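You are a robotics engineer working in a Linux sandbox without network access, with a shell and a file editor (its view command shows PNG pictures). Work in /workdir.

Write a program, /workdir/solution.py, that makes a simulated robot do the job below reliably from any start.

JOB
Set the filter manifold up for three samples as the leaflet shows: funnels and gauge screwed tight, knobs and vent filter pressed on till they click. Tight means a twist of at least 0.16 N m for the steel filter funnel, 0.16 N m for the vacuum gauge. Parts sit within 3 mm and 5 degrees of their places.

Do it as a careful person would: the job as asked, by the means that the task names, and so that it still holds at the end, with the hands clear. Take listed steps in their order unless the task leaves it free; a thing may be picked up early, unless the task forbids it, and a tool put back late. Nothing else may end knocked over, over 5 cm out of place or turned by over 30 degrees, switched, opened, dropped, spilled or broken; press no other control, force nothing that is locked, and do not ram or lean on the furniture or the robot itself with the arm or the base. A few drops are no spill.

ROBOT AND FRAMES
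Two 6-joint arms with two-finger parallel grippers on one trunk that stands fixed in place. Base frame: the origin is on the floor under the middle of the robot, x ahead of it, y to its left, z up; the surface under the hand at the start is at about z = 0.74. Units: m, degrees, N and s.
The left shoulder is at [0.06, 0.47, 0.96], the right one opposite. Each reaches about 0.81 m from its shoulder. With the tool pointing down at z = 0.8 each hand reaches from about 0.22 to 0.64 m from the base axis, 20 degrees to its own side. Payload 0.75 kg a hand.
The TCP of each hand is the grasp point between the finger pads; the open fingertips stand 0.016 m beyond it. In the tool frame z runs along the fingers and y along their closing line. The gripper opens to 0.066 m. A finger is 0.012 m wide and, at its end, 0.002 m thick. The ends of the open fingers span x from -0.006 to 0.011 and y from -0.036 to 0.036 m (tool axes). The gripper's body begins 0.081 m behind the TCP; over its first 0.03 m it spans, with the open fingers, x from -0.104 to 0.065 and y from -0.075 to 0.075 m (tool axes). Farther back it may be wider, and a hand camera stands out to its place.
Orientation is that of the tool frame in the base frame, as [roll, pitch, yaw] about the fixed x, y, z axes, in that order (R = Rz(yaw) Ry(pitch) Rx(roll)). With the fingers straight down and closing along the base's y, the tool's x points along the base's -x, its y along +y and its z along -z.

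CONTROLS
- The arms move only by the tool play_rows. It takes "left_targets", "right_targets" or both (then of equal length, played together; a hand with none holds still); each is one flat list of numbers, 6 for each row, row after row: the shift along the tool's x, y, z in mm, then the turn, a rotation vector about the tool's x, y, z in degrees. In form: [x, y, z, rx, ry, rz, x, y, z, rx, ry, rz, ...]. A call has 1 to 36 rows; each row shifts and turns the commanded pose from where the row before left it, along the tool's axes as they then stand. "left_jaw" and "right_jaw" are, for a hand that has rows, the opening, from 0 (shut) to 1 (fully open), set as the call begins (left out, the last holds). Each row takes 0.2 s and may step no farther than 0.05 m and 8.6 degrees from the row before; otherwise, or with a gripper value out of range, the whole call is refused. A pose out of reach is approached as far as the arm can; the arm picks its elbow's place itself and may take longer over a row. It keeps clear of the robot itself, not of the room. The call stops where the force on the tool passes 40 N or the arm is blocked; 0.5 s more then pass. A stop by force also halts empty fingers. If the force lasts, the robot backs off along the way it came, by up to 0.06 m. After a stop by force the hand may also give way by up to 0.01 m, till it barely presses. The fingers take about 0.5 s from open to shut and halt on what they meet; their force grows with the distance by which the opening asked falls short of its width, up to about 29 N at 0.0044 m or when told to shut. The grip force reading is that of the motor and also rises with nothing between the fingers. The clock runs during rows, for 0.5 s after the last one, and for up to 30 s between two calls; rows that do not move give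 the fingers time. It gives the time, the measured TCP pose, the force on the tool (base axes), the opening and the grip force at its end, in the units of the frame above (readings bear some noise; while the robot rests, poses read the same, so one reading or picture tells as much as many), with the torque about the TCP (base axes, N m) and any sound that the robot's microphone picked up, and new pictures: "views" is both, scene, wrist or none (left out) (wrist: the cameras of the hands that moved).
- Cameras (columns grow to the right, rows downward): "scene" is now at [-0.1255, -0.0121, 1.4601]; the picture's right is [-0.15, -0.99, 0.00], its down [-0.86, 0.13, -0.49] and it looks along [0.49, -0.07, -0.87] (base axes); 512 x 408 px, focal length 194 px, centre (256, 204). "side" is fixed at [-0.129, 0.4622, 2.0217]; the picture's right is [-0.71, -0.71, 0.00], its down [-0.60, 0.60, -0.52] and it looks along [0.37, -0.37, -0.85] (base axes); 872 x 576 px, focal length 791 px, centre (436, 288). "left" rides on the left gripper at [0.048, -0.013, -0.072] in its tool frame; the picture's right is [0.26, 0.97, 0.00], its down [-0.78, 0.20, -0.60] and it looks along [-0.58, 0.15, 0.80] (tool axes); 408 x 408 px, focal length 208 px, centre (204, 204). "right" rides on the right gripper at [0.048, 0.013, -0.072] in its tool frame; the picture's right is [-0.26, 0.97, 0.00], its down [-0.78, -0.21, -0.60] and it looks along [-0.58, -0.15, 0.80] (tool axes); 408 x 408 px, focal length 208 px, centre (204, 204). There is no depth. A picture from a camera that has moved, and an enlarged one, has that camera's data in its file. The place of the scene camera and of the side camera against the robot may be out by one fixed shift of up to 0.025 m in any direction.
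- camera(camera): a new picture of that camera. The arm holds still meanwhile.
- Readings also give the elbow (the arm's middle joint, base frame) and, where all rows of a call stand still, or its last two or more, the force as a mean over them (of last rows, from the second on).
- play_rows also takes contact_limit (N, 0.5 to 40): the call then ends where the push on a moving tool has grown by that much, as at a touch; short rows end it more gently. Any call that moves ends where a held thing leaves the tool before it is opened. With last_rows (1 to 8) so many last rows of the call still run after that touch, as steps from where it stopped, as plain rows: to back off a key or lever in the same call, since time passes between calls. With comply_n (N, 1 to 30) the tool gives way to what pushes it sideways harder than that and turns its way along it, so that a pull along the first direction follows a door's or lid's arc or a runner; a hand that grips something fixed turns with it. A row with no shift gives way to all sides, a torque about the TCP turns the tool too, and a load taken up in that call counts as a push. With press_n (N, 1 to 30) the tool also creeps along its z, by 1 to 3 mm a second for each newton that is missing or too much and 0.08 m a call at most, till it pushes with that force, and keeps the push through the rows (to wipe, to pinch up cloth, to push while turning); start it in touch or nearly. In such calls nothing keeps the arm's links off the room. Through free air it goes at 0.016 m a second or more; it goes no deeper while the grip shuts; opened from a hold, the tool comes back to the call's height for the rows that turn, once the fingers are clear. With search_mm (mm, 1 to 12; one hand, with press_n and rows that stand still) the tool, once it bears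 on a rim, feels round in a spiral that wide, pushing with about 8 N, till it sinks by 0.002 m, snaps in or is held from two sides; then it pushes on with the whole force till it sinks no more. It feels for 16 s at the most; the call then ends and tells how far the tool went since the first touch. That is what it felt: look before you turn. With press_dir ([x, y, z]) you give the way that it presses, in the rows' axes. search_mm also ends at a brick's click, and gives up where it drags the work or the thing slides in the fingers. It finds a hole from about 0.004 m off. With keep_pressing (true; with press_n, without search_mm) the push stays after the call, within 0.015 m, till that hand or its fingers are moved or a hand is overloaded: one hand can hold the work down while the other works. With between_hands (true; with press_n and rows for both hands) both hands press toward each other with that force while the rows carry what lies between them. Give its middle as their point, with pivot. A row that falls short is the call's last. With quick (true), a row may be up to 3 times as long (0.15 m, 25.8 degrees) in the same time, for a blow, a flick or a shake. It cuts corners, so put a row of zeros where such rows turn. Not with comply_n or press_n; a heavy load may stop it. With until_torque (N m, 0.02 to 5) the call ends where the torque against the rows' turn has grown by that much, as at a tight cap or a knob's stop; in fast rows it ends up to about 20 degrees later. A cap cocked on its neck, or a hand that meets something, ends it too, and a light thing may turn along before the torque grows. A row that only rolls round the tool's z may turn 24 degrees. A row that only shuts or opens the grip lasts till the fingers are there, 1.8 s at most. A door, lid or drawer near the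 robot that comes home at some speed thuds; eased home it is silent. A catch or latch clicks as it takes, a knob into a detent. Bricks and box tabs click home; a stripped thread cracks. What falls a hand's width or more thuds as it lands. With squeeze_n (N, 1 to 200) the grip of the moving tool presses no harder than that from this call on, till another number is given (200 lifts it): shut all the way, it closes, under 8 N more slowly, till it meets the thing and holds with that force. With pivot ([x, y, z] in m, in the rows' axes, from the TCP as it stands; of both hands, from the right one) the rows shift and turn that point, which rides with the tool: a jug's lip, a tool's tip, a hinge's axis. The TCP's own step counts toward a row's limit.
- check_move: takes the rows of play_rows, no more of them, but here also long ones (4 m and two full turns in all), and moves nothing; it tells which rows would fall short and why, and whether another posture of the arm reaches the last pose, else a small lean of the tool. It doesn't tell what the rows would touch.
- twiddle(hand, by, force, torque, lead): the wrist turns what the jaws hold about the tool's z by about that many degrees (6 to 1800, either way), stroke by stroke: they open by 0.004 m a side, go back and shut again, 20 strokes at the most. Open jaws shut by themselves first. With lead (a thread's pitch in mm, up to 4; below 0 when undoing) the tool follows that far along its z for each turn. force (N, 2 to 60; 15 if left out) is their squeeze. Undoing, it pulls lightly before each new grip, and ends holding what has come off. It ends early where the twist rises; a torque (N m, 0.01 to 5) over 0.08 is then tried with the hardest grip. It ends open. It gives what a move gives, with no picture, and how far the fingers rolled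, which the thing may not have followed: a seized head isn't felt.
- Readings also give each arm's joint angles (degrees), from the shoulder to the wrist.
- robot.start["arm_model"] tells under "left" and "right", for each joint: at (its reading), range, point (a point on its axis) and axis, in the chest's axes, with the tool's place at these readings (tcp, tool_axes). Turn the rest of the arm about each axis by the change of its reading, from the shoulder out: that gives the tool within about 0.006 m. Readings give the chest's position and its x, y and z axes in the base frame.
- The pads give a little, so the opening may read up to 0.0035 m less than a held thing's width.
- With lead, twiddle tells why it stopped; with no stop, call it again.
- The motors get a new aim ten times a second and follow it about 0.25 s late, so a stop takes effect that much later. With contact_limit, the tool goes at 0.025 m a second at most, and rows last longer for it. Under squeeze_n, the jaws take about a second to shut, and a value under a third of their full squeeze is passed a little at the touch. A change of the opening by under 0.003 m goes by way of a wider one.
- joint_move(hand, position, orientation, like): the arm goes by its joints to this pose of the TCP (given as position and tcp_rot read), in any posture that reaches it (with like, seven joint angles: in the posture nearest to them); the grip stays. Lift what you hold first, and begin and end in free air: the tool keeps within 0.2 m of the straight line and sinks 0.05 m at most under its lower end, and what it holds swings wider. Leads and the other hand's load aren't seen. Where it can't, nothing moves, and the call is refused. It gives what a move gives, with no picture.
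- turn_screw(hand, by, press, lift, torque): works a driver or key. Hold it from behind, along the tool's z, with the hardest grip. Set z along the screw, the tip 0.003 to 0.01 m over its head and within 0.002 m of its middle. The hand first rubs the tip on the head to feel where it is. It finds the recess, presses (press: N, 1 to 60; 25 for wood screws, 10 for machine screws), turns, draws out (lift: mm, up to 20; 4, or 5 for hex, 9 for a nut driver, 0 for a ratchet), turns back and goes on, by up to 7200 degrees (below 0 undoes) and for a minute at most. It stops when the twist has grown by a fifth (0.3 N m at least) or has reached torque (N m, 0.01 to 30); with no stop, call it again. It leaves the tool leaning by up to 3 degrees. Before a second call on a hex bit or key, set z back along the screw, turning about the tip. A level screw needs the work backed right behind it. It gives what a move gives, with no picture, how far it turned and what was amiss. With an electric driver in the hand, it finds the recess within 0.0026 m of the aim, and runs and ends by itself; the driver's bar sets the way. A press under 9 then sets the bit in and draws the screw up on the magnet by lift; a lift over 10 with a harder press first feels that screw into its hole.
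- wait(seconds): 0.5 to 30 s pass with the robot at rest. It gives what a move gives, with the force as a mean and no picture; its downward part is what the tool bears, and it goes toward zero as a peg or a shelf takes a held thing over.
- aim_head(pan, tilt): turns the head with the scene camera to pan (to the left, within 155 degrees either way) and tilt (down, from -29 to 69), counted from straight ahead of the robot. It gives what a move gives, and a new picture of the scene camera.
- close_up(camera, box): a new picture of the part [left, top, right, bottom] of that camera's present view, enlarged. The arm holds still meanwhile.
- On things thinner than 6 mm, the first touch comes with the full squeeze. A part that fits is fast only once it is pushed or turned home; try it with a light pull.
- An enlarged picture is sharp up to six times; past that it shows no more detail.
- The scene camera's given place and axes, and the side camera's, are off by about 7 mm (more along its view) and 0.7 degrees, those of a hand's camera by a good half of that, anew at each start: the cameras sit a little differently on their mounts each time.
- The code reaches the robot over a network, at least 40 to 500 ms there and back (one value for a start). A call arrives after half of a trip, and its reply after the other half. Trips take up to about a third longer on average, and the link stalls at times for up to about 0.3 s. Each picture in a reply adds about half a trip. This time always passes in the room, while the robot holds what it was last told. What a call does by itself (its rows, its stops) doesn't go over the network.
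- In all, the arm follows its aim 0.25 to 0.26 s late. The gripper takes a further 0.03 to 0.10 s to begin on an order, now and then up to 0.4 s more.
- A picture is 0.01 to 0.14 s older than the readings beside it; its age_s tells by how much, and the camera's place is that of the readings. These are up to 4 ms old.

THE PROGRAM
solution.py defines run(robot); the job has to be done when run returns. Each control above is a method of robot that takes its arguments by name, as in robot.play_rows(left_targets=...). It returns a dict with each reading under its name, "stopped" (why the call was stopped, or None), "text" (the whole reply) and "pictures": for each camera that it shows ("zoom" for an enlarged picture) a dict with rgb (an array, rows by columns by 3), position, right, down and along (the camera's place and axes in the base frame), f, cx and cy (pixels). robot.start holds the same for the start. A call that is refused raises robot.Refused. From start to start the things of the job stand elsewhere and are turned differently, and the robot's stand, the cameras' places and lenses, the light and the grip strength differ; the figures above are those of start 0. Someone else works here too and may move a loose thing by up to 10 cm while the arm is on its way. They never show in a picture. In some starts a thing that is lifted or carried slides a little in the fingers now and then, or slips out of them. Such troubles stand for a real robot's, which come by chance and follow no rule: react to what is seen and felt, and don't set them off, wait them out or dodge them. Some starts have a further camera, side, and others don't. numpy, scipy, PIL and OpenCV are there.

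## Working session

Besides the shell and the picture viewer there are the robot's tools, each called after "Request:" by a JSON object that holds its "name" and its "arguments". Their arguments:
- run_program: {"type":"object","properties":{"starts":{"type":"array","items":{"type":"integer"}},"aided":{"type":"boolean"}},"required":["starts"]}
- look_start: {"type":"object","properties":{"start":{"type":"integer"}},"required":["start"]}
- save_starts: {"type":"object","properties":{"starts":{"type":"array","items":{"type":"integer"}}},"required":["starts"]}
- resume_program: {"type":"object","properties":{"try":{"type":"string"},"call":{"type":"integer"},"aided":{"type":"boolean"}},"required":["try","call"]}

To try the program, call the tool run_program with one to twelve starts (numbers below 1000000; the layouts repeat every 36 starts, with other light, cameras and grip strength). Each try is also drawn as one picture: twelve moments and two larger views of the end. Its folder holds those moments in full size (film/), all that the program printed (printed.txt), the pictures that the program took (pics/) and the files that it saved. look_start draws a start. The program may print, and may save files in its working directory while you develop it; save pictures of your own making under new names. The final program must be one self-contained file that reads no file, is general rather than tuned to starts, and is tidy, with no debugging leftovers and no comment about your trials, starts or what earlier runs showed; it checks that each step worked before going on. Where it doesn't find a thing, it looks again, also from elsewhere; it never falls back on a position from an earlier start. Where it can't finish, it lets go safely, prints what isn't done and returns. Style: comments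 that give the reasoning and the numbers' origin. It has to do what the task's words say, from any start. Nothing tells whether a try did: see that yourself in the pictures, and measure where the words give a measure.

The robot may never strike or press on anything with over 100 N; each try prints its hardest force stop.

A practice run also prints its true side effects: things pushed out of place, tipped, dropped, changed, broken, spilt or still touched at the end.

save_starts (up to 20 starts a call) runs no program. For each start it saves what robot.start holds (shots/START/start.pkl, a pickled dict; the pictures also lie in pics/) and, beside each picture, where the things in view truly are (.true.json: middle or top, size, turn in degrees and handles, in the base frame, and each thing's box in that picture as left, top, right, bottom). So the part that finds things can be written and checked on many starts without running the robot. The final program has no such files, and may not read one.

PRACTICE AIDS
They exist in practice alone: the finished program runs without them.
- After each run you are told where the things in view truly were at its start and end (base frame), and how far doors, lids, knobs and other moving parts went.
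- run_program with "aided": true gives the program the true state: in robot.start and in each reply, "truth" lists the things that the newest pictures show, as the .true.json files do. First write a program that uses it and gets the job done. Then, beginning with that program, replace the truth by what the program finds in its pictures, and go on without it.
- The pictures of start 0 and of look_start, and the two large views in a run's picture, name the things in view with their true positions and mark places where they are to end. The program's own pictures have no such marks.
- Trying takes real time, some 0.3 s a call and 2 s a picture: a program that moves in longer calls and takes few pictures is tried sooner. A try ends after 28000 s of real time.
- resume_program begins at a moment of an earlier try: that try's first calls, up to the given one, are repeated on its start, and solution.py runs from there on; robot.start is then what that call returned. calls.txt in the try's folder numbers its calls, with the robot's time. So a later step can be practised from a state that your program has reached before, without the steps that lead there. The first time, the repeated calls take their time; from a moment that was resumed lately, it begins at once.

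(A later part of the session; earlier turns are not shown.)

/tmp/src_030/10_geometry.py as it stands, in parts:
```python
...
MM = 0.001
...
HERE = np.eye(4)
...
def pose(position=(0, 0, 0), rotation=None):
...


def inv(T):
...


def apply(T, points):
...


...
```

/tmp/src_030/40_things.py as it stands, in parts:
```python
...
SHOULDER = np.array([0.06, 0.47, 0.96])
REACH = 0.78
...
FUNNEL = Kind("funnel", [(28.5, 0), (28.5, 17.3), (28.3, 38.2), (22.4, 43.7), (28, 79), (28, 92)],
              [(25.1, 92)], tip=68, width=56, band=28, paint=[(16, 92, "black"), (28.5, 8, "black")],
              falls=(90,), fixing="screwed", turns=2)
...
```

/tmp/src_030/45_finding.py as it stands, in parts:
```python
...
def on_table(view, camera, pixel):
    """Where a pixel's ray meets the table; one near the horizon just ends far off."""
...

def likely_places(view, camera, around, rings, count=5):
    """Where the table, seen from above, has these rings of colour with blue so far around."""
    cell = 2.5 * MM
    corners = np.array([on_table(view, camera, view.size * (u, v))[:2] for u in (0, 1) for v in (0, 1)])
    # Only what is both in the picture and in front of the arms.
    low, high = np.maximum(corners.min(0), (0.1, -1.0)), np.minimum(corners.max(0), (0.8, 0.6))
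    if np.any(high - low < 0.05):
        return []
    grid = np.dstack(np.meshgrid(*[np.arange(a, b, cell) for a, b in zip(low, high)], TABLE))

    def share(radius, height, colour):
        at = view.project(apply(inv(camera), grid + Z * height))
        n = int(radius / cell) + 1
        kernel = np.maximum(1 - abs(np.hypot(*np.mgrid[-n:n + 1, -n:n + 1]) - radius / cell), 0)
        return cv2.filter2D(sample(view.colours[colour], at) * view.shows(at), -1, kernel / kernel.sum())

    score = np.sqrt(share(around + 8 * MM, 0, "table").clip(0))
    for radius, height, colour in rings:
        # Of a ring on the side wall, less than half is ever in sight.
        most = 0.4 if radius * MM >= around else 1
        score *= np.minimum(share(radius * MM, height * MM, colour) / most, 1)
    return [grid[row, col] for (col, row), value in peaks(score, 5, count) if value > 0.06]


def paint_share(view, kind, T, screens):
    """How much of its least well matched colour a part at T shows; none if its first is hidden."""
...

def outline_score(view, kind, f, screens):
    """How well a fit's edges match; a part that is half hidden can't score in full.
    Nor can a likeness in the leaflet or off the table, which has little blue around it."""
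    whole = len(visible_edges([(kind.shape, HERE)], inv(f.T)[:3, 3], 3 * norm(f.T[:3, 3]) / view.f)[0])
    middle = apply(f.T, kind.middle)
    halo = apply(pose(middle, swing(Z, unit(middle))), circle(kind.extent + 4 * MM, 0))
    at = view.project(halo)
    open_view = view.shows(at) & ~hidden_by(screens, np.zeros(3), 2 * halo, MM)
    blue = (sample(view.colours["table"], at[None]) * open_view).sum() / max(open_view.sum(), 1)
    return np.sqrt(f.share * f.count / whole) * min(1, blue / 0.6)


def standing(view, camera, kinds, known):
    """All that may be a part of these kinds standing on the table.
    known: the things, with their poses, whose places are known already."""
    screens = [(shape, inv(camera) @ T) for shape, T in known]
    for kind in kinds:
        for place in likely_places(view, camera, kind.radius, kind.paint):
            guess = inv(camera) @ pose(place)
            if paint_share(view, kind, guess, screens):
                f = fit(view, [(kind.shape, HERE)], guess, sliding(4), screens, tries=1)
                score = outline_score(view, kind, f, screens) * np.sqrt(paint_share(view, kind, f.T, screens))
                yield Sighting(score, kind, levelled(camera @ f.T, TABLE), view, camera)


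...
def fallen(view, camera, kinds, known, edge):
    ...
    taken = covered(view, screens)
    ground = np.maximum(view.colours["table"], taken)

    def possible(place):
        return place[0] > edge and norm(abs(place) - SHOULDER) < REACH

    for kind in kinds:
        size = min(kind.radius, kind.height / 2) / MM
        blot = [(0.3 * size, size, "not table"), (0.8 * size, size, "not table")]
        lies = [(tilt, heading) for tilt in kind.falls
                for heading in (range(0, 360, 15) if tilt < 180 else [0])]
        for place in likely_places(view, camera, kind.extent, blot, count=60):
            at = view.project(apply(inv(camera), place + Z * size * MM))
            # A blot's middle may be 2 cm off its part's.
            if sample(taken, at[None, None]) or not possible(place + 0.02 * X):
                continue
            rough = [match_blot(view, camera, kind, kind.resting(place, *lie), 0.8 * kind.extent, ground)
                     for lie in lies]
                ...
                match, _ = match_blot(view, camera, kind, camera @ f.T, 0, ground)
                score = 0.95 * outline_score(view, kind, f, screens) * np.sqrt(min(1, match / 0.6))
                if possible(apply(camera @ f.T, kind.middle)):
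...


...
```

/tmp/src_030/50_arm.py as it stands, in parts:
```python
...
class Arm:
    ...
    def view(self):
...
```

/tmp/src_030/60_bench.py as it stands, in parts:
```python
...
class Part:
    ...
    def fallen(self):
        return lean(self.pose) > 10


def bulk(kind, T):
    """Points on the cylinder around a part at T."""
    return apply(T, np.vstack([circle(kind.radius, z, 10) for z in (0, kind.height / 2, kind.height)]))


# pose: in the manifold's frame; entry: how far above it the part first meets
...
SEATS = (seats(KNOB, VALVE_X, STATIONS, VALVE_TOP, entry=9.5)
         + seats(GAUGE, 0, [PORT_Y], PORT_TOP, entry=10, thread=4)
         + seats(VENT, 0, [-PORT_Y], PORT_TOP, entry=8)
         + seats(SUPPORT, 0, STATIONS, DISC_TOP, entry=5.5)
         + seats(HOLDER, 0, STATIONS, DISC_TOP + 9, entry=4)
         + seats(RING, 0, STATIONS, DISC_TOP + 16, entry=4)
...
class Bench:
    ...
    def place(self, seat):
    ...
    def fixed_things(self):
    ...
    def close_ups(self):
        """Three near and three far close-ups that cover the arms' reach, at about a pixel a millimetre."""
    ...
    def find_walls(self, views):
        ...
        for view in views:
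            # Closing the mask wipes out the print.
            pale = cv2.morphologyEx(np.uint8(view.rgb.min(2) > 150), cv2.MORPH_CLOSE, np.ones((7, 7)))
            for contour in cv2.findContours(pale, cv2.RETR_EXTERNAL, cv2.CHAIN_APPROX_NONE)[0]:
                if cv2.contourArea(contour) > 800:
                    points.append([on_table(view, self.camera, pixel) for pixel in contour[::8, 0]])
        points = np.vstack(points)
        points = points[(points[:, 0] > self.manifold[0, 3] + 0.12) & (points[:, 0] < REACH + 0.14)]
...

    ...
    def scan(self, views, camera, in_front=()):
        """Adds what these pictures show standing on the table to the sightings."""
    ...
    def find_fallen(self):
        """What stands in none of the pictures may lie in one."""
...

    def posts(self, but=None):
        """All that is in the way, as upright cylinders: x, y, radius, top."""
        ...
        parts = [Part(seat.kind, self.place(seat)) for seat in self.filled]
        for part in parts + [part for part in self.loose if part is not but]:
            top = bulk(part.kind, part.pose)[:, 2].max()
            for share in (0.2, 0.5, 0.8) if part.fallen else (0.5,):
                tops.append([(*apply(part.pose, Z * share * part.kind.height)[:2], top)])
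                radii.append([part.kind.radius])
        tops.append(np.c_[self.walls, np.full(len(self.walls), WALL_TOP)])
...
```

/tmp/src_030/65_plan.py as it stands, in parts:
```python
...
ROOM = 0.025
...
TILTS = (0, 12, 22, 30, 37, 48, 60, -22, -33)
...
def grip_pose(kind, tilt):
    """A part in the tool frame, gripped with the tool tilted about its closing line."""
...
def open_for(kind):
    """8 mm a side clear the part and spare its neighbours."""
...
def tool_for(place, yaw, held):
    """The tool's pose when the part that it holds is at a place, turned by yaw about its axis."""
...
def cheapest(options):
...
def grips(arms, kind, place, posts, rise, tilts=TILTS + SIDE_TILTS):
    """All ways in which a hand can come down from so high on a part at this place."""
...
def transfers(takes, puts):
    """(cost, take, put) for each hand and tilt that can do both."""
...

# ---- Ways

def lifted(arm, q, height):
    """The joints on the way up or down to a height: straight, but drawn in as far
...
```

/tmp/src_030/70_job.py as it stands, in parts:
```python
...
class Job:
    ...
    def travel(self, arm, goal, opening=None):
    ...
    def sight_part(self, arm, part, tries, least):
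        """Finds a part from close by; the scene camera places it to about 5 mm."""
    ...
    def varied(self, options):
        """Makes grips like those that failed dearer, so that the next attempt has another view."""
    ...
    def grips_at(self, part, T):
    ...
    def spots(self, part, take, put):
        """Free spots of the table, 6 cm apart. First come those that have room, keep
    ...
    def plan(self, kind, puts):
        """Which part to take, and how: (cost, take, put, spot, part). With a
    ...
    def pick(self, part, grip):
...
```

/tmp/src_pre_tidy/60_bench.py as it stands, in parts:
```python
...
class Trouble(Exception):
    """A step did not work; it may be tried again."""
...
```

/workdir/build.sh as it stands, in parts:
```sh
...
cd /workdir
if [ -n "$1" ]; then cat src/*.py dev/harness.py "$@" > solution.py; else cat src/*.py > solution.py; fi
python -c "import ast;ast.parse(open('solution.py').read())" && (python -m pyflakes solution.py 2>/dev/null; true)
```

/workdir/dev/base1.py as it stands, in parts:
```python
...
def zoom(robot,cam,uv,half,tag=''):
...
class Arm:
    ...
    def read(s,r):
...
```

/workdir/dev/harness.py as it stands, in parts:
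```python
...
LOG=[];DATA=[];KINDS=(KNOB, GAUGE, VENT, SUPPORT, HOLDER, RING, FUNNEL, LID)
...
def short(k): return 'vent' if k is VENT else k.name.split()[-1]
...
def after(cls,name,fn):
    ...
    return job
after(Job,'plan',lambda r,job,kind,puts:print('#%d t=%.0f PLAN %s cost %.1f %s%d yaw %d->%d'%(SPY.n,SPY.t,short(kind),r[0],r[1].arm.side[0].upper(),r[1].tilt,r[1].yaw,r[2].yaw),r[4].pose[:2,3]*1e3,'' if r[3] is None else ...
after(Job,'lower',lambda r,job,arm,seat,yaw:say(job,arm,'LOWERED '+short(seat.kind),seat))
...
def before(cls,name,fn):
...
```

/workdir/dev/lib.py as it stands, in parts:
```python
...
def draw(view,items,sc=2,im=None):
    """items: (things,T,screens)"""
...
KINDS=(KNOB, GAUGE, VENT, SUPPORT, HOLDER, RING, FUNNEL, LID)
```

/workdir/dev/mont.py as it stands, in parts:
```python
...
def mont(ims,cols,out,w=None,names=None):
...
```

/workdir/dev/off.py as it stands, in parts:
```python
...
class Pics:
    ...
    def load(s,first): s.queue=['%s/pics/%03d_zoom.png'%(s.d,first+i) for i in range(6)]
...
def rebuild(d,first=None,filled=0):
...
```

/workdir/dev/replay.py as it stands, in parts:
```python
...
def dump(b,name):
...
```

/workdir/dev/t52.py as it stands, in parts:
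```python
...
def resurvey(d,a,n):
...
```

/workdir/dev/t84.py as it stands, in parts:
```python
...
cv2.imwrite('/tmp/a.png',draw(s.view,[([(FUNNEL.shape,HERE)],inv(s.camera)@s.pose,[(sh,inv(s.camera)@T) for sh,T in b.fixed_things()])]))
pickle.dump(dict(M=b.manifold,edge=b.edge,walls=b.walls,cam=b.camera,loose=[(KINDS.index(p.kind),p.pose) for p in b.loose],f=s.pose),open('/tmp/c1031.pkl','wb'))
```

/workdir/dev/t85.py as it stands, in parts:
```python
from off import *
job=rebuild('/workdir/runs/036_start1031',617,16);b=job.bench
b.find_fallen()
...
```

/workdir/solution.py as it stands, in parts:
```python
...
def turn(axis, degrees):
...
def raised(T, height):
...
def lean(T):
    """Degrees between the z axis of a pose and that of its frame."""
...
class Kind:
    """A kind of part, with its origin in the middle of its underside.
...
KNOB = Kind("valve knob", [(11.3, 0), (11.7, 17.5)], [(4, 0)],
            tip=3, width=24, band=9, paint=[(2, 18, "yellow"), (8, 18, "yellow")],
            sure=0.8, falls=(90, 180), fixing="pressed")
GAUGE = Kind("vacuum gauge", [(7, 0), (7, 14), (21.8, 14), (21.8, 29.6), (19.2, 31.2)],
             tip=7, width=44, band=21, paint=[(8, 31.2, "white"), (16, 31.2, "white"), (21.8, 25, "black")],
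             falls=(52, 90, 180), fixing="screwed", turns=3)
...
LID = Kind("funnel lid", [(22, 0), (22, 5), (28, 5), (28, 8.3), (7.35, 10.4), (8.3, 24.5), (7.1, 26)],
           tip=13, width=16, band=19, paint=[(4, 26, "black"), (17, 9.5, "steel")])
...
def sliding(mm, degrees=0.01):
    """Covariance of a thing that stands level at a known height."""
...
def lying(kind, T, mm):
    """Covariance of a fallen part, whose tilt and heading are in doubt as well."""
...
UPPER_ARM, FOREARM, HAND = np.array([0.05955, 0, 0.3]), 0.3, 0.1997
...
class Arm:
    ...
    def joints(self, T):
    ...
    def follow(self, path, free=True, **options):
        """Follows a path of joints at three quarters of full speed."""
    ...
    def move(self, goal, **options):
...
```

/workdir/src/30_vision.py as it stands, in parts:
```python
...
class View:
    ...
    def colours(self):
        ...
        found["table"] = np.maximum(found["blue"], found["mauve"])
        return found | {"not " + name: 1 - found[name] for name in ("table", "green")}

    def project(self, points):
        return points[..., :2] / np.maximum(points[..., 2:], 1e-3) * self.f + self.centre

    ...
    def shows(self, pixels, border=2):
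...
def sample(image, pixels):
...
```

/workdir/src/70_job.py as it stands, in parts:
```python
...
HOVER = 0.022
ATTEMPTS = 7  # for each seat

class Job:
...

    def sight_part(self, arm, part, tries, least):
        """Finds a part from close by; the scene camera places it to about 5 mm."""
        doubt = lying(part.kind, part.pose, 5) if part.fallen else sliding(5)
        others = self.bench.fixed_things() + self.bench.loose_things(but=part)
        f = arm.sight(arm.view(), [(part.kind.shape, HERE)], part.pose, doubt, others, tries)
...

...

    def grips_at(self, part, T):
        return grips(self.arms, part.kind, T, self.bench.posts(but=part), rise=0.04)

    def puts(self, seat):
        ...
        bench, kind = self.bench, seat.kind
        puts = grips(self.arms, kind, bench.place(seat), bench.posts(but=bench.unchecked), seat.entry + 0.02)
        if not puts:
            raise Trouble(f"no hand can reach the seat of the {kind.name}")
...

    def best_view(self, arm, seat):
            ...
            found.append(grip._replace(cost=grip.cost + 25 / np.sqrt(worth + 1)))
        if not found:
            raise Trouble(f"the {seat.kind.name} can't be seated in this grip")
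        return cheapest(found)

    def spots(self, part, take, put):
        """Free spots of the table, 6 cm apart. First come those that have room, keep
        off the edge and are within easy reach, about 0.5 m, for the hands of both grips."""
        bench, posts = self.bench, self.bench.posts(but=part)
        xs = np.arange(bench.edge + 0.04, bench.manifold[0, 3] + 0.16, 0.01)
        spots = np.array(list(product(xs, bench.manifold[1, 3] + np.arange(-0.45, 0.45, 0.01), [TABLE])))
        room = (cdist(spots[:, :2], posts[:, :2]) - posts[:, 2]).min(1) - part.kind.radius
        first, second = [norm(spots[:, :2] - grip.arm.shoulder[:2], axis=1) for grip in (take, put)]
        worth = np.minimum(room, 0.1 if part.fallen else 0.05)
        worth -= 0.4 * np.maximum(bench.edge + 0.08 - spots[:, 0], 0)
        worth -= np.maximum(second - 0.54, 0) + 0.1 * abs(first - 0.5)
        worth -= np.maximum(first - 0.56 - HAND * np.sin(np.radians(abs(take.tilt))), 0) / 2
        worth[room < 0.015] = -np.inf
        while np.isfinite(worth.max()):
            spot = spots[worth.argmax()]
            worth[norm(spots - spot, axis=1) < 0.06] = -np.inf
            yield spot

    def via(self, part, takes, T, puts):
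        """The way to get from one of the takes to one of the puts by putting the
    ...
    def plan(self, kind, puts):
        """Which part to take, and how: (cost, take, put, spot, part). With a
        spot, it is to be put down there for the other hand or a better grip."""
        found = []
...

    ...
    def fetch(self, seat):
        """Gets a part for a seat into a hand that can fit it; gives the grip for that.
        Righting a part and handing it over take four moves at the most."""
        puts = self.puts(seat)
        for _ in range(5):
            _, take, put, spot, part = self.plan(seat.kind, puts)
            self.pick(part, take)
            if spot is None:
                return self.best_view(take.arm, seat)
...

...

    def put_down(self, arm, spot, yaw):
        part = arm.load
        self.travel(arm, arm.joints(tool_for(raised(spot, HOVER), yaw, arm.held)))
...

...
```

View /tmp/a.png

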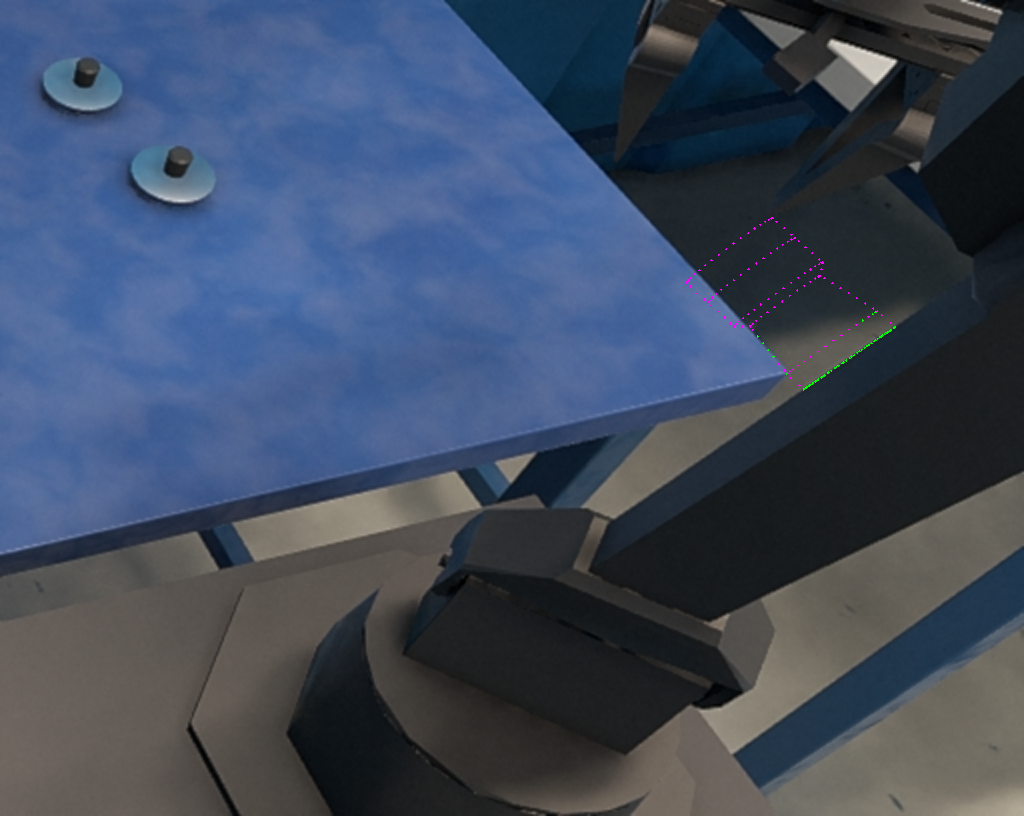

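```bash
cd /workdir; for d in runs/02[3-9]_* runs/03[01]_*; do if grep -q "Giving up" $d/printed.txt; then echo "$d: $(grep 'Giving up' $d/printed.txt) $(grep -c Setback $d/printed.txt) | last: $(grep Setback $d/printed.txt | tail -1 | cut -c1-70) | $(ls $d/s*.pkl | tail -1 | xargs basename)"; fi; done; ls dev/looks | tr '\n' ' '; echo; sed -n 1,18p src/30_vision.py; grep -l "looks/" dev/t*.py; cat dev/t79.py | head -30
```

```text
runs/023_start47: Giving up: the funnel could not be fitted. 7 | last: Setback: no funnel is in sight and in reach. | s0641.pkl
runs/027_start147: Giving up: the vacuum gauge could not be fitted. 8 | last: Setback: no vacuum gauge is in sight and in reach. | s0161.pkl
runs/027_start148: Giving up: the vacuum gauge could not be fitted. 8 | last: Setback: no vacuum gauge is in sight and in reach. | s0231.pkl
runs/027_start149: Giving up: the vacuum gauge could not be fitted. 8 | last: Setback: no vacuum gauge is in sight and in reach. | s0178.pkl
runs/027_start150: Giving up: the vacuum gauge could not be fitted. 8 | last: Setback: no vacuum gauge is in sight and in reach. | s0172.pkl
runs/031_start58: Giving up: the vacuum gauge could not be fitted. 8 | last: Setback: no vacuum gauge is in sight and in reach. | s0266.pkl
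runs/031_start59: Giving up: the funnel lid could not be fitted. 17 | last: Setback: the funnel lid is not where it was. | s1024.pkl
runs/031_start90: Giving up: the valve knob could not be fitted. 10 | last: Setback: no valve knob is in sight and in reach. | s0295.pkl
runs/031_start91: Giving up: the seal ring could not be fitted. 18 | last: Setback: no seal ring is in sight and in reach. | s0726.pkl
runs/031_start92: Giving up: the funnel lid could not be fitted. 15 | last: Setback: no funnel lid is in sight and in reach. | s0919.pkl
runs/031_start93: Giving up: the valve knob could not be fitted. 9 | last: Setback: no valve knob is in sight and in reach. | s0128.pkl
017_start45_496.pkl 017_start53_401.pkl 017_start53_533.pkl 018_start10_113.pkl 018_start10_64.pkl 018_start1_113.pkl 018_start2_138.pkl 018_start2_62.pkl 018_start3_90.pkl 018_start5_134.pkl 018_start5_68.pkl 018_start6_61.pkl 020_start47_443.pkl 020_start75_407.pkl 020_start75_548.pkl 020_start86_450.pkl 
# --------------------------------------------------------------------------
# Fitting shapes to the edges in a picture
# --------------------------------------------------------------------------

# Bounds on red less green and on blue less green, both over the brightness, and
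# on the brightness: wide enough for shade, glare and a colour cast.
COLOURS = {
    "yellow": ((-0.12, -1, 70), (0.3, -0.13, 255)),
    "red": ((0.3, -0.2, 60), (1, 0.15, 255)),
    "green": ((-1, -1, 40), (-0.2, -0.1, 255)),
    "white": ((-0.1, -0.12, 150), (0.1, 0.1, 255)),
    "grey": ((-0.1, -0.1, 80), (0.15, 0.09, 235)),
    "black": ((-0.2, -0.12, 0), (0.15, 0.18, 105)),
    "steel": ((-0.3, -0.12, 85), (0.1, 0.19, 255)),
    "blue": ((-0.3, 0.17, 45), (-0.02, 0.5, 255)),
    "mauve": ((-0.03, 0.12, 60), (0.05, 0.3, 170)),
}

dev/t32.py
dev/t34.py
from t52 import *
import re
for d in sorted(sum((glob.glob('/workdir/runs/%s_*'%r) for r in ('019','020','023','031')),[])):
    L=[l for l in open(d+'/printed.txt') if l.strip()];S=sorted(int(f[-8:-4]) for f in glob.glob(d+'/s[0-9]*.pkl'));last=None;done=0
    for i,l in enumerate(L):
        if m:=re.match(r'#(\d+) t=\d+ CLEAR',l): last=int(m[1])
        if 'FALLEN' in l and last and done<3 and '59' not in d:
            n=next(s for s in S if s>last);done+=1
            try: job,miss=resurvey(d.split('/')[-1],last+1,n);print(d[14:],n,[show(job.bench,s) for s in job.bench.best() if lean(s.pose)>10],flush=True)
            except Exception as e: print(d[14:],repr(e))
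            last=None
for d,a,n in (('025_start110',56,81),('025_start117',54,79)):
    job,miss=resurvey(d,a,n);print(d,n,[show(job.bench,s) for s in job.bench.best() if lean(s.pose)>10],flush=True)
```

```bash
cd /workdir; cat dev/t52.py; for d in runs/01[5-9]_* runs/02[0-2]_*; do if grep -q "Giving up" $d/printed.txt; then echo "$d: $(grep 'Giving up' $d/printed.txt) | $(grep Setback $d/printed.txt | tail -1 | cut -c1-70)"; fi; done; for d in 023_start47 031_start58 031_start59 031_start90 031_start91 031_start92 031_start93; do echo $d $(grep TILTED runs/$d/printed.txt | tail -1) "|" $(grep CLEAR runs/$d/printed.txt | tail -8 | cut -d' ' -f1 | tr '\n' ' '); done
cd dev; cat > t86.py <<'EOF'
from lib import *
ims=[];ds=['023_start47','031_start58','031_start59','031_start90','031_start91','031_start92','031_start93'];names=[]
for d in ds:
    z=sorted(glob.glob('/workdir/runs/%s/pics/*zoom.png'%d),key=lambda f:int(os.path.basename(f).split('_')[0]))
    ims+=[z[-2]];names+=[d]
    if d in('031_start90','031_start92'): ims+=[z[-5]];names+=[d]
mont(ims,3,'/tmp/a.png',460,names)
EOF
python t86.py
```

```text
# re-evaluate a survey offline: scene close-ups and hand views of the calls a..n
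from t44 import *
def resurvey(d,a,n):
    d='/workdir/runs/'+d;job,LOG=state(d,n);b=job.bench;P=pics(d,LOG);b.looks=[];b.found=[]
    for k in range(a,n+1):
        if k not in P: continue
        nm,kw,r=LOG[k-1]
        if nm=='close_up': b.scan([View(pic(P[k]))],b.camera)
        elif kw.get('camera') in('left','right'):
            arm=job.left if kw['camera']=='left' else job.right
            arm.note(next(l[2] for l in LOG[k-1::-1] if 'left_position' in l[2]))
            if arm.tool[2,3]>.93: b.scan([View(pic(P[k]))],arm.camera,[(fingers(arm.opening),arm.tool)])
    b.edge=b.edge or .22;m=b.take_stock();b.find_fallen();return job,m
if __name__=='__main__':
  for d,a,n in (('025_start110',56,81),('025_start117',54,79),('023_start110',18,46),('023_start110',94,120)):
    job,m=resurvey(d,a,n);b=job.bench;out=[]
    for p in b.loose:
        if p.kind is KNOB:
            N=[s for s in b.found if s.kind is KNOB and norm(apply(s.pose,KNOB.middle)[:2]-p.pose[:2,3])<.02]
            out.append('lean %d: '%lean(p.pose)+' '.join('%.2f'%max([s.score for s in N if lo<=lean(s.pose)<hi],default=0) for lo,hi in((0,1),(40,140),(140,181))))
    print(d,len(list(m.elements())),out,flush=True)
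runs/017_start45: Giving up: the funnel could not be fitted. | Setback: no funnel is in sight and in reach.
runs/017_start53: Giving up: the funnel could not be fitted. | Setback: no funnel is in sight and in reach.
runs/020_start42: Giving up: the valve knob could not be fitted. | Setback: the valve knob is not where it was.
runs/020_start75: Giving up: the funnel could not be fitted. | Setback: no funnel is in sight and in reach.
runs/021_start82: Giving up: the seal ring could not be fitted. | Setback: no seal ring is in sight and in reach.
runs/021_start83: Giving up: the funnel could not be fitted. | Setback: no funnel is in sight and in reach.
runs/022_start110: Giving up: Job.press_home() takes 2 positional arguments but 3 were given. | Setback: the valve knob is not where it was.
runs/022_start111: Giving up: Job.press_home() takes 2 positional arguments but 3 were given. | 
runs/022_start112: Giving up: Job.press_home() takes 2 positional arguments but 3 were given. | 
runs/022_start113: Giving up: Job.press_home() takes 2 positional arguments but 3 were given. | 
runs/022_start114: Giving up: Job.press_home() takes 2 positional arguments but 3 were given. | 
runs/022_start115: Giving up: Job.press_home() takes 2 positional arguments but 3 were given. | 
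runs/022_start116: Giving up: Job.press_home() takes 2 positional arguments but 3 were given. | 
runs/022_start45: Giving up: Job.press_home() takes 2 positional arguments but 3 were given. | 
runs/022_start47: Giving up: Job.press_home() takes 2 positional arguments but 3 were given. | 
runs/022_start53: Giving up: Job.press_home() takes 2 positional arguments but 3 were given. | Setback: the valve knob is not where it was.
runs/022_start82: Giving up: Job.press_home() takes 2 positional arguments but 3 were given. | 
runs/022_start83: Giving up: Job.press_home() takes 2 positional arguments but 3 were given. | 
023_start47 TILTED steel filter funnel [0.697, -0.475, 0.768] 91 | #472 #508 #537 #563 #589 #615 #641
031_start58 | #45 #107 #136 #162 #188 #214 #240 #266
031_start59 TILTED funnel lid [0.557, -0.3, 0.754] 139 | #813 #862 #890 #916 #942 #970 #998 #1026
031_start90 TILTED yellow valve knob [0.356, -0.308, 0.749] 180 | #93 #138 #165 #191 #217 #243 #269 #295
031_start91 TILTED red seal ring [0.442, -0.251, 0.809] 21 | #503 #570 #596 #622 #648 #674 #700 #726
031_start92 | #724 #791 #815 #829 #855 #879 #893 #919
031_start93 | #34 #85 #93 #100 #107 #114 #121 #128
```

View /tmp/a.png

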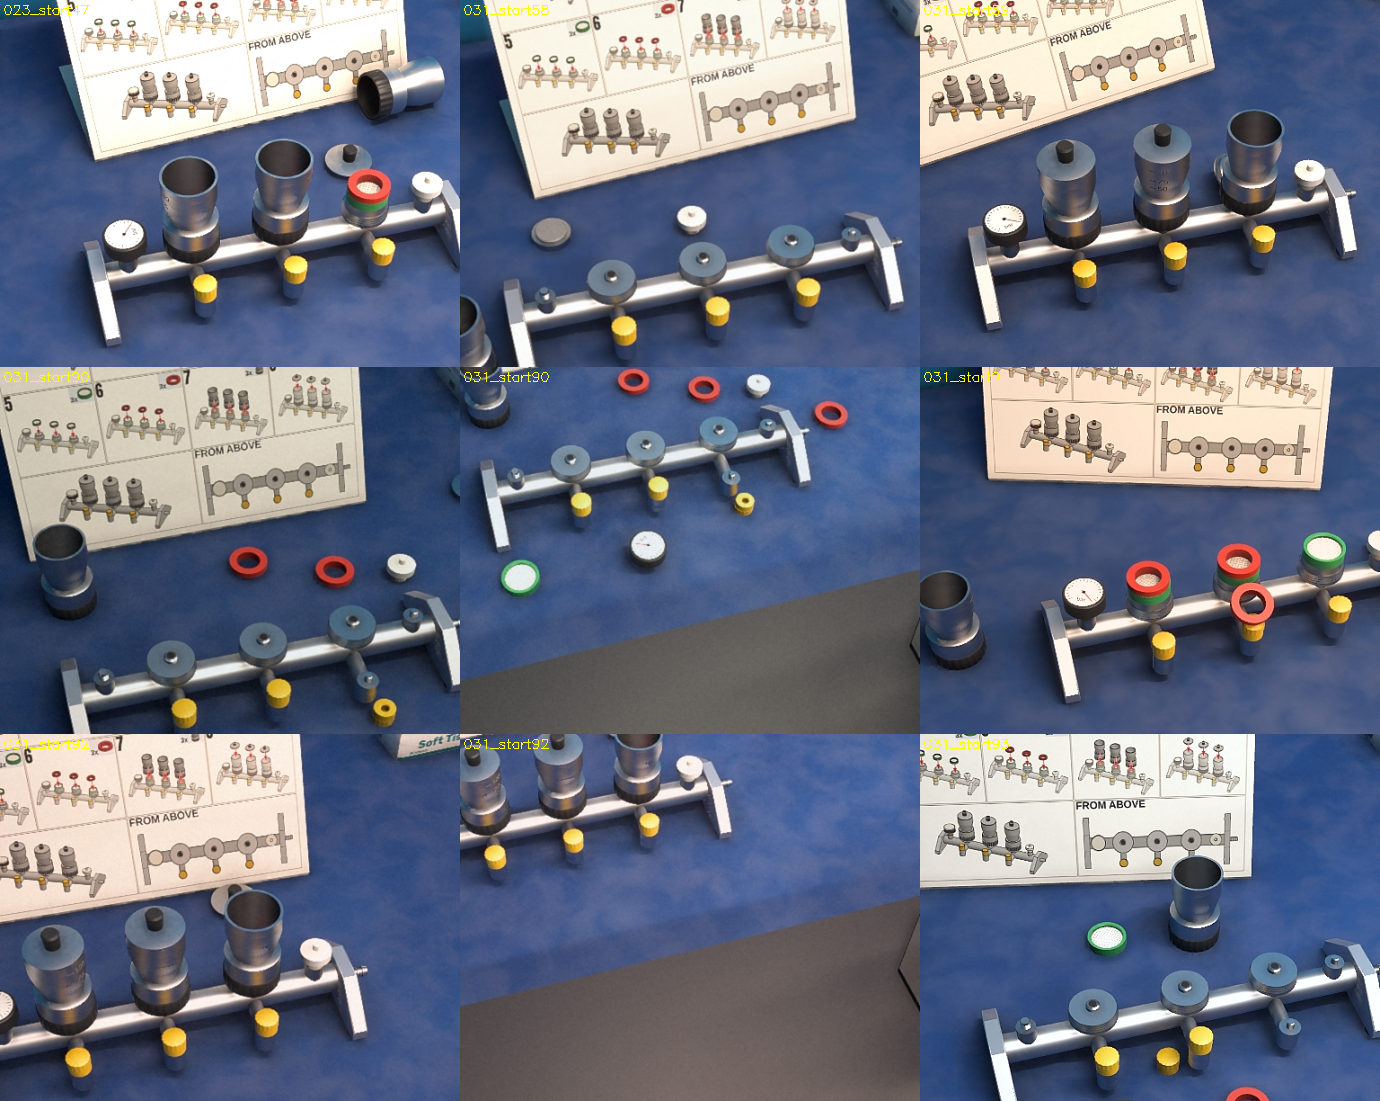

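```bash
cd /workdir; cp -r src /tmp/src_v2; python - <<'EOF'
import re
def sub(f,a,b):
    s=open(f).read();assert s.count(a)==1,(f,a,s.count(a));open(f,'w').write(s.replace(a,b))
sub('src/30_vision.py','''    def project(self, points):
''','''    def pale_outlines(self, least):
        """The outlines of the pale things that cover at least so many pixels, with their print wiped out."""
        pale = cv2.morphologyEx(np.uint8(self.rgb.min(2) > 150), cv2.MORPH_CLOSE, np.ones((7, 7)))
        contours, _ = cv2.findContours(pale, cv2.RETR_EXTERNAL, cv2.CHAIN_APPROX_NONE)
        return [contour for contour in contours if cv2.contourArea(contour) > least]

    def project(self, points):
''')
sub('src/60_bench.py','''            # Closing the mask wipes out the print.
            pale = cv2.morphologyEx(np.uint8(view.rgb.min(2) > 150), cv2.MORPH_CLOSE, np.ones((7, 7)))
            for contour in cv2.findContours(pale, cv2.RETR_EXTERNAL, cv2.CHAIN_APPROX_NONE)[0]:
                if cv2.contourArea(contour) > 800:
                    points.append([on_table(view, self.camera, pixel) for pixel in contour[::8, 0]])
''','''            for contour in view.pale_outlines(800):
                points.append([on_table(view, self.camera, pixel) for pixel in contour[::8, 0]])
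''')
f='src/45_finding.py'
sub(f,'''def likely_places(view, camera, around, rings, count=5):
    """Where the table, seen from above, has these rings of colour with blue so far around."""''','''def likely_places(view, camera, colours, around, rings, count=5):
    """Where the table, seen from above, has these rings of colour with blue so far around."""''')
sub(f,'sample(view.colours[colour], at) * view.shows(at)','sample(colours[colour], at) * view.shows(at)')
sub(f,'def outline_score(view, kind, f, screens):','def outline_score(view, kind, f, screens, ground):')
sub(f,'blue = (sample(view.colours["table"], at[None])','blue = (sample(ground, at[None])')
sub(f,'likely_places(view, camera, kind.radius, kind.paint)','likely_places(view, camera, view.colours, kind.radius, kind.paint)')
sub(f,'''                score = outline_score(view, kind, f, screens) * np.sqrt(paint_share(view, kind, f.T, screens))
''','''                score = outline_score(view, kind, f, screens, view.colours["table"])
                score *= np.sqrt(paint_share(view, kind, f.T, screens))
''')
sub(f,'''    ground = np.maximum(view.colours["table"], taken)
''','''    # A part may have rolled against the leaflet, which is pale and far larger than any part.
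    bare = cv2.drawContours(view.colours["table"].copy(), view.pale_outlines(5000), -1, 1, cv2.FILLED)
    ground = np.maximum(bare, taken)
    colours = {"table": ground, "blot": 1 - ground}
''')
sub(f,'''blot = [(0.3 * size, size, "not table"), (0.8 * size, size, "not table")]''','''blot = [(0.3 * size, size, "blot"), (0.8 * size, size, "blot")]''')
sub(f,'''likely_places(view, camera, kind.extent, blot, count=60):
            at = view.project(apply(inv(camera), place + Z * size * MM))
            # A blot's middle may be 2 cm off its part's.
            if sample(taken, at[None, None]) or not possible(place + 0.02 * X):
''','''likely_places(view, camera, colours, kind.extent, blot, count=60):
            # A blot's middle may be 2 cm off its part's.
            if not possible(place, leeway=0.02):
''')
sub(f,'''    def possible(place):
        return place[0] > edge and norm(abs(place) - SHOULDER) < REACH
''','''    def possible(place, leeway=0):
        return place[0] > edge - leeway and norm(abs(place) - SHOULDER) < REACH + leeway
''')
sub(f,'0.95 * outline_score(view, kind, f, screens)','0.95 * outline_score(view, kind, f, screens, ground)')
EOF
cd dev; cat > t87.py <<'EOF'
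from off import *
job=rebuild('/workdir/runs/036_start1031');b=job.bench
for first in (617,643,669):
    b.filled=list(SEATS[:16]);job.robot.load(first);b.looks,b.found=[],[];b.scan(b.close_ups(),b.camera)
    t=time.time();b.find_fallen();print('t',time.time()-t)
    for s in sorted([s for s in b.found if s.kind is FUNNEL],key=lambda s:-s.score)[:3]: print(round(s.score,2),apply(s.pose,FUNNEL.middle),s.pose[:3,2])
s=max([s for s in b.found if s.kind is FUNNEL],key=lambda s:s.score)
p=Part(FUNNEL,s.pose);job.left.errors[:2]=job.right.errors[:2]=.009;b.loose=[q for q in b.loose if q.kind is not FUNNEL]
print('  grips',[(g.arm.side,g.tilt,round(g.cost,1)) for g in job.grips_at(p,p.pose)])
cv2.imwrite('/tmp/a.png',draw(s.view,[([(FUNNEL.shape,HERE)],inv(s.camera)@s.pose,[(sh,inv(s.camera)@T) for sh,T in b.fixed_things()])])[150:600,:500])
pickle.dump(dict(M=b.manifold,edge=b.edge,walls=b.walls,cam=b.camera,loose=[(KINDS.index(p.kind),p.pose) for p in b.loose],f=s.pose),open('/tmp/c1031.pkl','wb'))
EOF
python t87.py; cat t44.py | head -20
```

```text
t 9.153358221054077
0.5 [ 0.6539 -0.0335  0.7694] [ 0.4788 -0.8776 -0.0225]
0.28 [ 0.6554 -0.0328  0.7686] [-0.4794  0.876   0.0535]
0.23 [ 0.3045 -0.8922  0.7682] [-0.9453 -0.2914 -0.1466]
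t 7.812920093536377
0.53 [ 0.6549 -0.0335  0.7685] [ 0.4792 -0.8774 -0.0225]
0.52 [ 0.6543 -0.0335  0.7691] [ 0.4789 -0.8776 -0.0232]
0.29 [ 0.6554 -0.0328  0.7686] [-0.4781  0.8768  0.0522]
t 9.578919410705566
0.5 [ 0.6542 -0.0335  0.7691] [ 0.4795 -0.8773 -0.0231]
0.49 [ 0.6539 -0.0335  0.7693] [ 0.4787 -0.8777 -0.0226]
0.3 [ 0.6554 -0.0329  0.7686] [-0.4779  0.8768  0.0526]
  grips []
from t32 import *
def state(d,n):
    D=pickle.load(open('%s/s%04d.pkl'%(d,n),'rb'));LOG,_=pickle.load(open(d+'/log.pkl','rb'))
    class R: pass
    R.start=dict(LOG[n-1][2]) if 'left_position' in LOG[n-1][2] else dict(next(l[2] for l in LOG[n-1::-1] if 'left_position' in l[2]))
    try: R.start['arm_model']=pickle.load(open('/workdir/shots/0/start.pkl','rb'))['arm_model']
    except Exception: pass
    job=Job(R)
    for a,s in zip(job.arms,D['arms']): a.__dict__.update(s);a.load=None
    b=job.bench;b.__dict__.update(D['bench']);b.loose=[Part(KINDS[k],T) for k,T in D['loose']];b.filled=[SEATS[i] for i in D['filled']]
    return job,LOG
if __name__=='__main__':
    d='/workdir/runs/023_start47'
    for n in (537,563,589,615):
        job,LOG=state(d,n);b=job.bench
        print(n,[(short(p.kind),(apply(p.pose,p.kind.middle)*1e3).round(),round(lean(p.pose)),p.pose[:3,2].round(2)) for p in b.loose])
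    P=pics(d,LOG);ims=[]
    for n in range(514,520):
        v=View(pic(P[n]));im=draw(v,[([(p.kind.shape,HERE)],inv(b.camera)@p.pose,[]) for p in b.loose],sc=1)
        for w in v.project(apply(inv(b.camera),np.c_[b.walls,np.full(len(b.walls),TABLE)])): cv2.circle(im,tuple(w.astype(int)),2,(0,0,255),-1)
```

View /tmp/a.png

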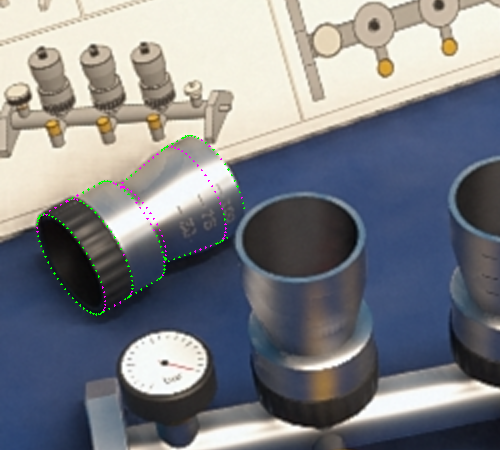

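```bash
cd /workdir; python - <<'EOF'
def sub(f,a,b,n=1):
    s=open(f).read();assert s.count(a)==n,(f,a,s.count(a));open(f,'w').write(s.replace(a,b))
sub('src/30_vision.py','''        return found | {"not " + name: 1 - found[name] for name in ("table", "green")}''','''        return found | {"not green": 1 - found["green"]}''')
f='src/60_bench.py'
sub(f,'def posts(self, but=None):','def posts(self, but=()):')
sub(f,'for part in parts + [part for part in self.loose if part is not but]:','for part in parts + [part for part in self.loose if part not in but]:')
sub(f,'''            for share in (0.2, 0.5, 0.8) if part.fallen else (0.5,):
                tops.append([(*apply(part.pose, Z * share * part.kind.height)[:2], top)])
''','''            for x, y in part.spine():
                tops.append([(x, y, top)])
''')
sub(f,'''        return lean(self.pose) > 10

''','''        return lean(self.pose) > 10

    def spine(self):
        """The middles of a few circles of its own radius that cover it, seen from above."""
        shares = (0.2, 0.5, 0.8) if self.fallen else (0.5,)
        return apply(self.pose, np.outer(shares, Z * self.kind.height))[:, :2]

''')
sub('src/65_plan.py','''# ---- Ways
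''','''# ---- Drags. The shut fingertips get to many a place where the open hand has no room.

# Their touch is planned as the grip of a mere point, whose width makes open_for give 0.
POINT = Kind("point", [(0, 0), (0, 1)], tip=0, width=-16, band=0, paint=[])


def drag_ends(part, shift):
    """Where on a part's top the drag begins and ends that shifts it so. Across
    its axis a lying part rolls, and its top goes twice as far as its middle."""
    kind, axis = part.kind, part.pose[:3, 2]
    top = np.r_[apply(part.pose, Z * kind.band)[:2], bulk(kind, part.pose)[:, 2].max()]
    rolled = (shift - axis * (axis @ shift)) * (abs(axis[2]) < 0.3)
    return pose(top - rolled / 2), pose(top + shift + rolled / 2)


def touch(arms, part, shift, posts):
    """The best way to hold a hand that suits both ends of a drag, or None."""
    first, last = [grips(arms, POINT, end, posts, ROOM, TILTS) for end in drag_ends(part, shift)]
    return cheapest(a._replace(cost=a.cost + b.cost) for a, b in product(first, last) if a[1:] == b[1:])


def drags(arms, part, posts):
    """The poses to which drags of a radius each, along and across its axis, can take a part,
    nearest first; each with the touch and the shift of the first drag on the way there."""
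    radius, axis = part.kind.radius, part.pose[:3, 2]
    grid = turn(Z, np.degrees(np.arctan2(axis[1], axis[0])) * part.fallen)[:, :2] * radius

    def room(shift):
        return (cdist(part.spine() + shift[:2], posts[:, :2]) - posts[:, 2]).min() - radius

    # It may stay about as close to things as it is now.
    least = min(room(np.zeros(3)) - 2 * MM, 5 * MM)
    queue, seen = [((0, 0), None)], {(0, 0)}
    for (i, j), first in queue:
        for cell in sorted({(i + 1, j), (i - 1, j), (i, j + 1), (i, j - 1)} - seen):
            shift = grid @ cell
            T = pose(shift) @ part.pose
            if room(shift) > least and norm(abs(T[:3, 3]) - SHOULDER) < REACH:
                drag = first or (touch(arms, part, shift, posts), shift)
                if drag[0]:
                    seen.add(cell)
                    queue.append((cell, drag))
                    yield T, *drag


# ---- Ways
''')
f='src/70_job.py'
sub(f,'ATTEMPTS = 7','ATTEMPTS = 10')
sub(f,'''    def sight_part(self, arm, part, tries, least):
        """Finds a part from close by; the scene camera places it to about 5 mm."""
        doubt = lying(part.kind, part.pose, 5) if part.fallen else sliding(5)
''','''    def sight_part(self, arm, part, tries, least, mm=5):
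        """Finds a part from close by; the scene camera places it to about 5 mm."""
        doubt = lying(part.kind, part.pose, mm) if part.fallen else sliding(mm)
''')
sub(f,'''    def grips_at(self, part, T):
        return grips(self.arms, part.kind, T, self.bench.posts(but=part), rise=0.04)
''','''    def grips_at(self, part, T, without=()):
        return grips(self.arms, part.kind, T, self.bench.posts(but=[part, *without]), rise=0.04)
''')
sub(f,'''        puts = grips(self.arms, kind, bench.place(seat), bench.posts(but=bench.unchecked), seat.entry + 0.02)
''','''        puts = grips(self.arms, kind, bench.place(seat), bench.posts(but=[bench.unchecked]), seat.entry + 0.02)
''')
sub(f,'self.bench.posts(but=part)\n','self.bench.posts(but=[part])\n')
sub(f,'''        """Which part to take, and how: (cost, take, put, spot, part). With a
        spot, it is to be put down there for the other hand or a better grip."""''','''        """Which part to take, and how: (cost, take, put, spot, part), or None. With
        a spot, it is to be put down there for the other hand or a better grip."""''')
sub(f,'''        if not found:
            raise Trouble(f"no {kind.name} is in sight and in reach")
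        return cheapest(found)
''','''        return cheapest(found)

    def make_room(self, part):
        """A plan to take away a neighbour without which a part has over twice as many grips, or None.
        They are thought away one by one, the nearest first; so the last is sure to be in the way."""
        def distance(place):
            return norm((place - part.pose[:3, 3])[:2])

        near = [other for other in self.bench.loose if other is not part and distance(other.pose[:3, 3]) < HAND]
        near.sort(key=lambda other: distance(other.pose[:3, 3]))
        enough = 2 * len(self.grips_at(part, part.pose))
        for count, other in enumerate(near, 1):
            if len(self.grips_at(part, part.pose, without=near[:count])) > enough:
                takes = self.varied(self.grips_at(other, other.pose))
                for spot in self.spots(other, cheapest(takes), cheapest(takes)) if takes else ():
                    way = cheapest(transfers(takes, self.grips_at(other, pose(spot))))
                    if way and distance(spot) > HAND + other.kind.radius:
                        return *way, pose(spot), other
                break
        return None
''')
sub(f,'''        Righting a part and handing it over take four moves at the most."""
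        puts = self.puts(seat)
        for _ in range(5):
            _, take, put, spot, part = self.plan(seat.kind, puts)
            self.pick(part, take)
''','''        Freeing a part may take ten moves, righting it and handing it over four more."""
        puts = self.puts(seat)
        for _ in range(15):
            parts = [part for part in self.bench.loose if part.kind is seat.kind]
            way = self.plan(seat.kind, puts) or cheapest(filter(None, map(self.make_room, parts)))
            if not way:
                if any(self.drag_out(part) for part in parts):
                    continue
                raise Trouble(f"no {seat.kind.name} is in sight and in reach")
            _, take, put, spot, part = way
            self.pick(part, take)
''')
sub(f,'''    def put_down(self, arm, spot, yaw):
''','''    def drag_out(self, part):
        """Drags a part one step toward the nearest place where it has over twice as many grips;
        tells whether there is one among the first 80, which take in some six steps."""
        enough = 2 * len(self.grips_at(part, part.pose))
        for T, grip, shift in islice(drags(self.arms, part, self.bench.posts(but=[part])), 80):
            if T[0, 3] > self.bench.edge + 0.04 and len(self.grips_at(part, T)) > enough:
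                self.drag(part, grip, shift)
                return True
        return False

    def drag(self, part, grip, shift):
        arm = grip.arm

        def ends(height):
            held = grip_pose(POINT, grip.tilt)
            return [raised(tool_for(end, grip.yaw, held), height) for end in drag_ends(part, shift)]

        self.travel(arm, arm.joints(ends(ROOM)[0]), open_for(POINT))
        self.sight_part(arm, part, tries=30, least=0.42)
        # Aimed 6 mm too deep, the soft joints bear down with a few newtons.
        for tool in ends(-6 * MM):
            arm.move(tool, free=False)
        arm.follow(lifted(arm, arm.q, arm.tool[2, 3] + ROOM), free=False)
        part.pose = pose(shift) @ part.pose
        self.sight_part(arm, part, tries=90, least=0.42, mm=12)

    def put_down(self, arm, spot, yaw):
''')
s=open('dev/harness.py').read()
s=s.replace("after(Job,'plan',lambda r,job,kind,puts:print(","after(Job,'plan',lambda r,job,kind,puts:r and print(")
s+='''
after(Job,'make_room',lambda r,job,part:r and print('#%d t=%.0f MAKE ROOM'%(SPY.n,SPY.t),short(r[4].kind),r[4].pose[:2,3]*1e3,'->',r[3][:2,3]*1e3,r[1].arm.side,r[1].tilt))
before(Job,'drag',lambda job,part,g,shift:print('#%d t=%.0f DRAG'%(SPY.n,SPY.t),short(part.kind),apply(part.pose,part.kind.middle)*1e3,part.pose[:3,2]*100,'by',shift*1e3,g.arm.side,g.tilt,g.yaw,round(g.cost,1)))
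after(Job,'drag',lambda r,job,part,g,shift:print('#%d DRAGGED to'%SPY.n,apply(part.pose,part.kind.middle)*1e3,part.pose[:3,2]*100,'F',[l[2][g.arm.side+'_wrist_force'] for l in LOG[-4:-1]]))
'''
open('dev/harness.py','w').write(s)
EOF
grep -n "posts(but\|not table" src/*.py; ./build.sh; cp /tmp/final_v2.py solution.py; cd dev; head -5 t32.py; cat > t88.py <<'EOF'
from t52 import *
def trial(job,kind,name):
    b=job.bench;seat=SEATS[len(b.filled)];puts=job.puts(seat);print('==',name)
    def drag(part,g,shift):
        print('  drag',(shift*1e3).round(),g.arm.side,g.tilt,g.yaw,round(g.cost,1),'%.0fs'%(time.time()-t));part.pose=pose(shift)@part.pose
    job.drag=drag
    for k in range(12):
        t=time.time();parts=[p for p in b.loose if p.kind is kind]
        if not k: print([((apply(p.pose,kind.middle)*1e3).round(),p.pose[:3,2].round(2)) for p in parts])
        w=job.plan(kind,puts)
        if w: print('  plan',round(w[0],1),w[1].arm.side,w[1].tilt,round(w[1].cost,1));break
        w=cheapest(filter(None,map(job.make_room,parts)))
        if w: print('  room',w[4].kind.name,w[4].pose[:2,3],w[3][:2,3],w[1].tilt);w[4].pose=w[3];continue
        if not any(job.drag_out(p) for p in parts): print('  none %.0fs'%(time.time()-t));break
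import off
D=pickle.load(open('/tmp/c1031.pkl','rb'))
class R: start=pickle.load(open('/workdir/shots/1031/start.pkl','rb'))
job=Job(R);b=job.bench;b.manifold,b.edge,b.walls=D['M'],D['edge'],D['walls'];b.filled=SEATS[:16];b.loose=[Part(KINDS[k],T) for k,T in D['loose']]+[Part(FUNNEL,D['f'])]
for a in job.arms: a.errors[:2]=.009
trial(job,FUNNEL,'1031')
for d,a,n,kind in (('023_start47',509,537,FUNNEL),('031_start90',139,165,KNOB),('031_start92',830,855,LID),('031_start93',94,100,KNOB),('031_start58',108,136,GAUGE)):
    job,m=resurvey(d,a,n);trial(job,kind,d)
EOF
timeout 550 python t88.py
```

```text
src/70_job.py:230:        return grips(self.arms, part.kind, T, self.bench.posts(but=[part, *without]), rise=0.04)
src/70_job.py:235:        puts = grips(self.arms, kind, bench.place(seat), bench.posts(but=[bench.unchecked]), seat.entry + 0.02)
src/70_job.py:262:        bench, posts = self.bench, self.bench.posts(but=[part])
src/70_job.py:384:        for T, grip, shift in islice(drags(self.arms, part, self.bench.posts(but=[part])), 80):
from replay import *
def load(f):
    D=pickle.load(open(f,'rb'));b=Bench(None);b.manifold,b.camera,b.walls,b.filled=D['M'],D['cam'],D['walls'],SEATS[:D['filled']]
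    for p,c,T in D['looks']: b.scan([View(p)],c,[] if T is None else [(fingers(.066),T)])
    return b
== 1031
[(array([654., -34., 769.]), array([ 0.48, -0.88, -0.02]))]
  drag [-14.  25.   0.] right 48 60 18.3 1s
  drag [-14.  25.   0.] left 48 -45 12.8 0s
  plan 25.7 left 135 7.0
== 023_start47
[(array([ 683., -460.,  769.]), array([ 0.16, -0.99, -0.03]))]
  drag [-28.  -4.   0.] right 48 30 22.5 2s
  drag [-28.  -4.   0.] right -33 -150 9.1 1s
  plan 22.4 right -110 7.6
== 031_start90
[(array([ 334., -312.,  749.]), array([ 0.05, -0.07, -1.  ]))]
  drag [-7. 10.  0.] right -22 -180 11.9 2s
  drag [-10.  -7.   0.] right 22 0 7.9 1s
  plan 40.2 right 135 16.0
== 031_start92
[(array([ 613., -229.,  758.]), array([ 0.01, -0.01,  1.  ]))]
  none 1s
== 031_start93
[(array([ 383., -180.,  749.]), array([-0.,  0.,  1.]))]
  drag [-12.   0.   0.] right -22 120 13.6 2s
  drag [-12.   0.   0.] right -22 135 11.5 2s
  plan 7.9 right 0 5.8
== 031_start58
[(array([253.,  96., 758.]), array([ 0.  ,  0.1 , -0.99]))]
  none 10s
```

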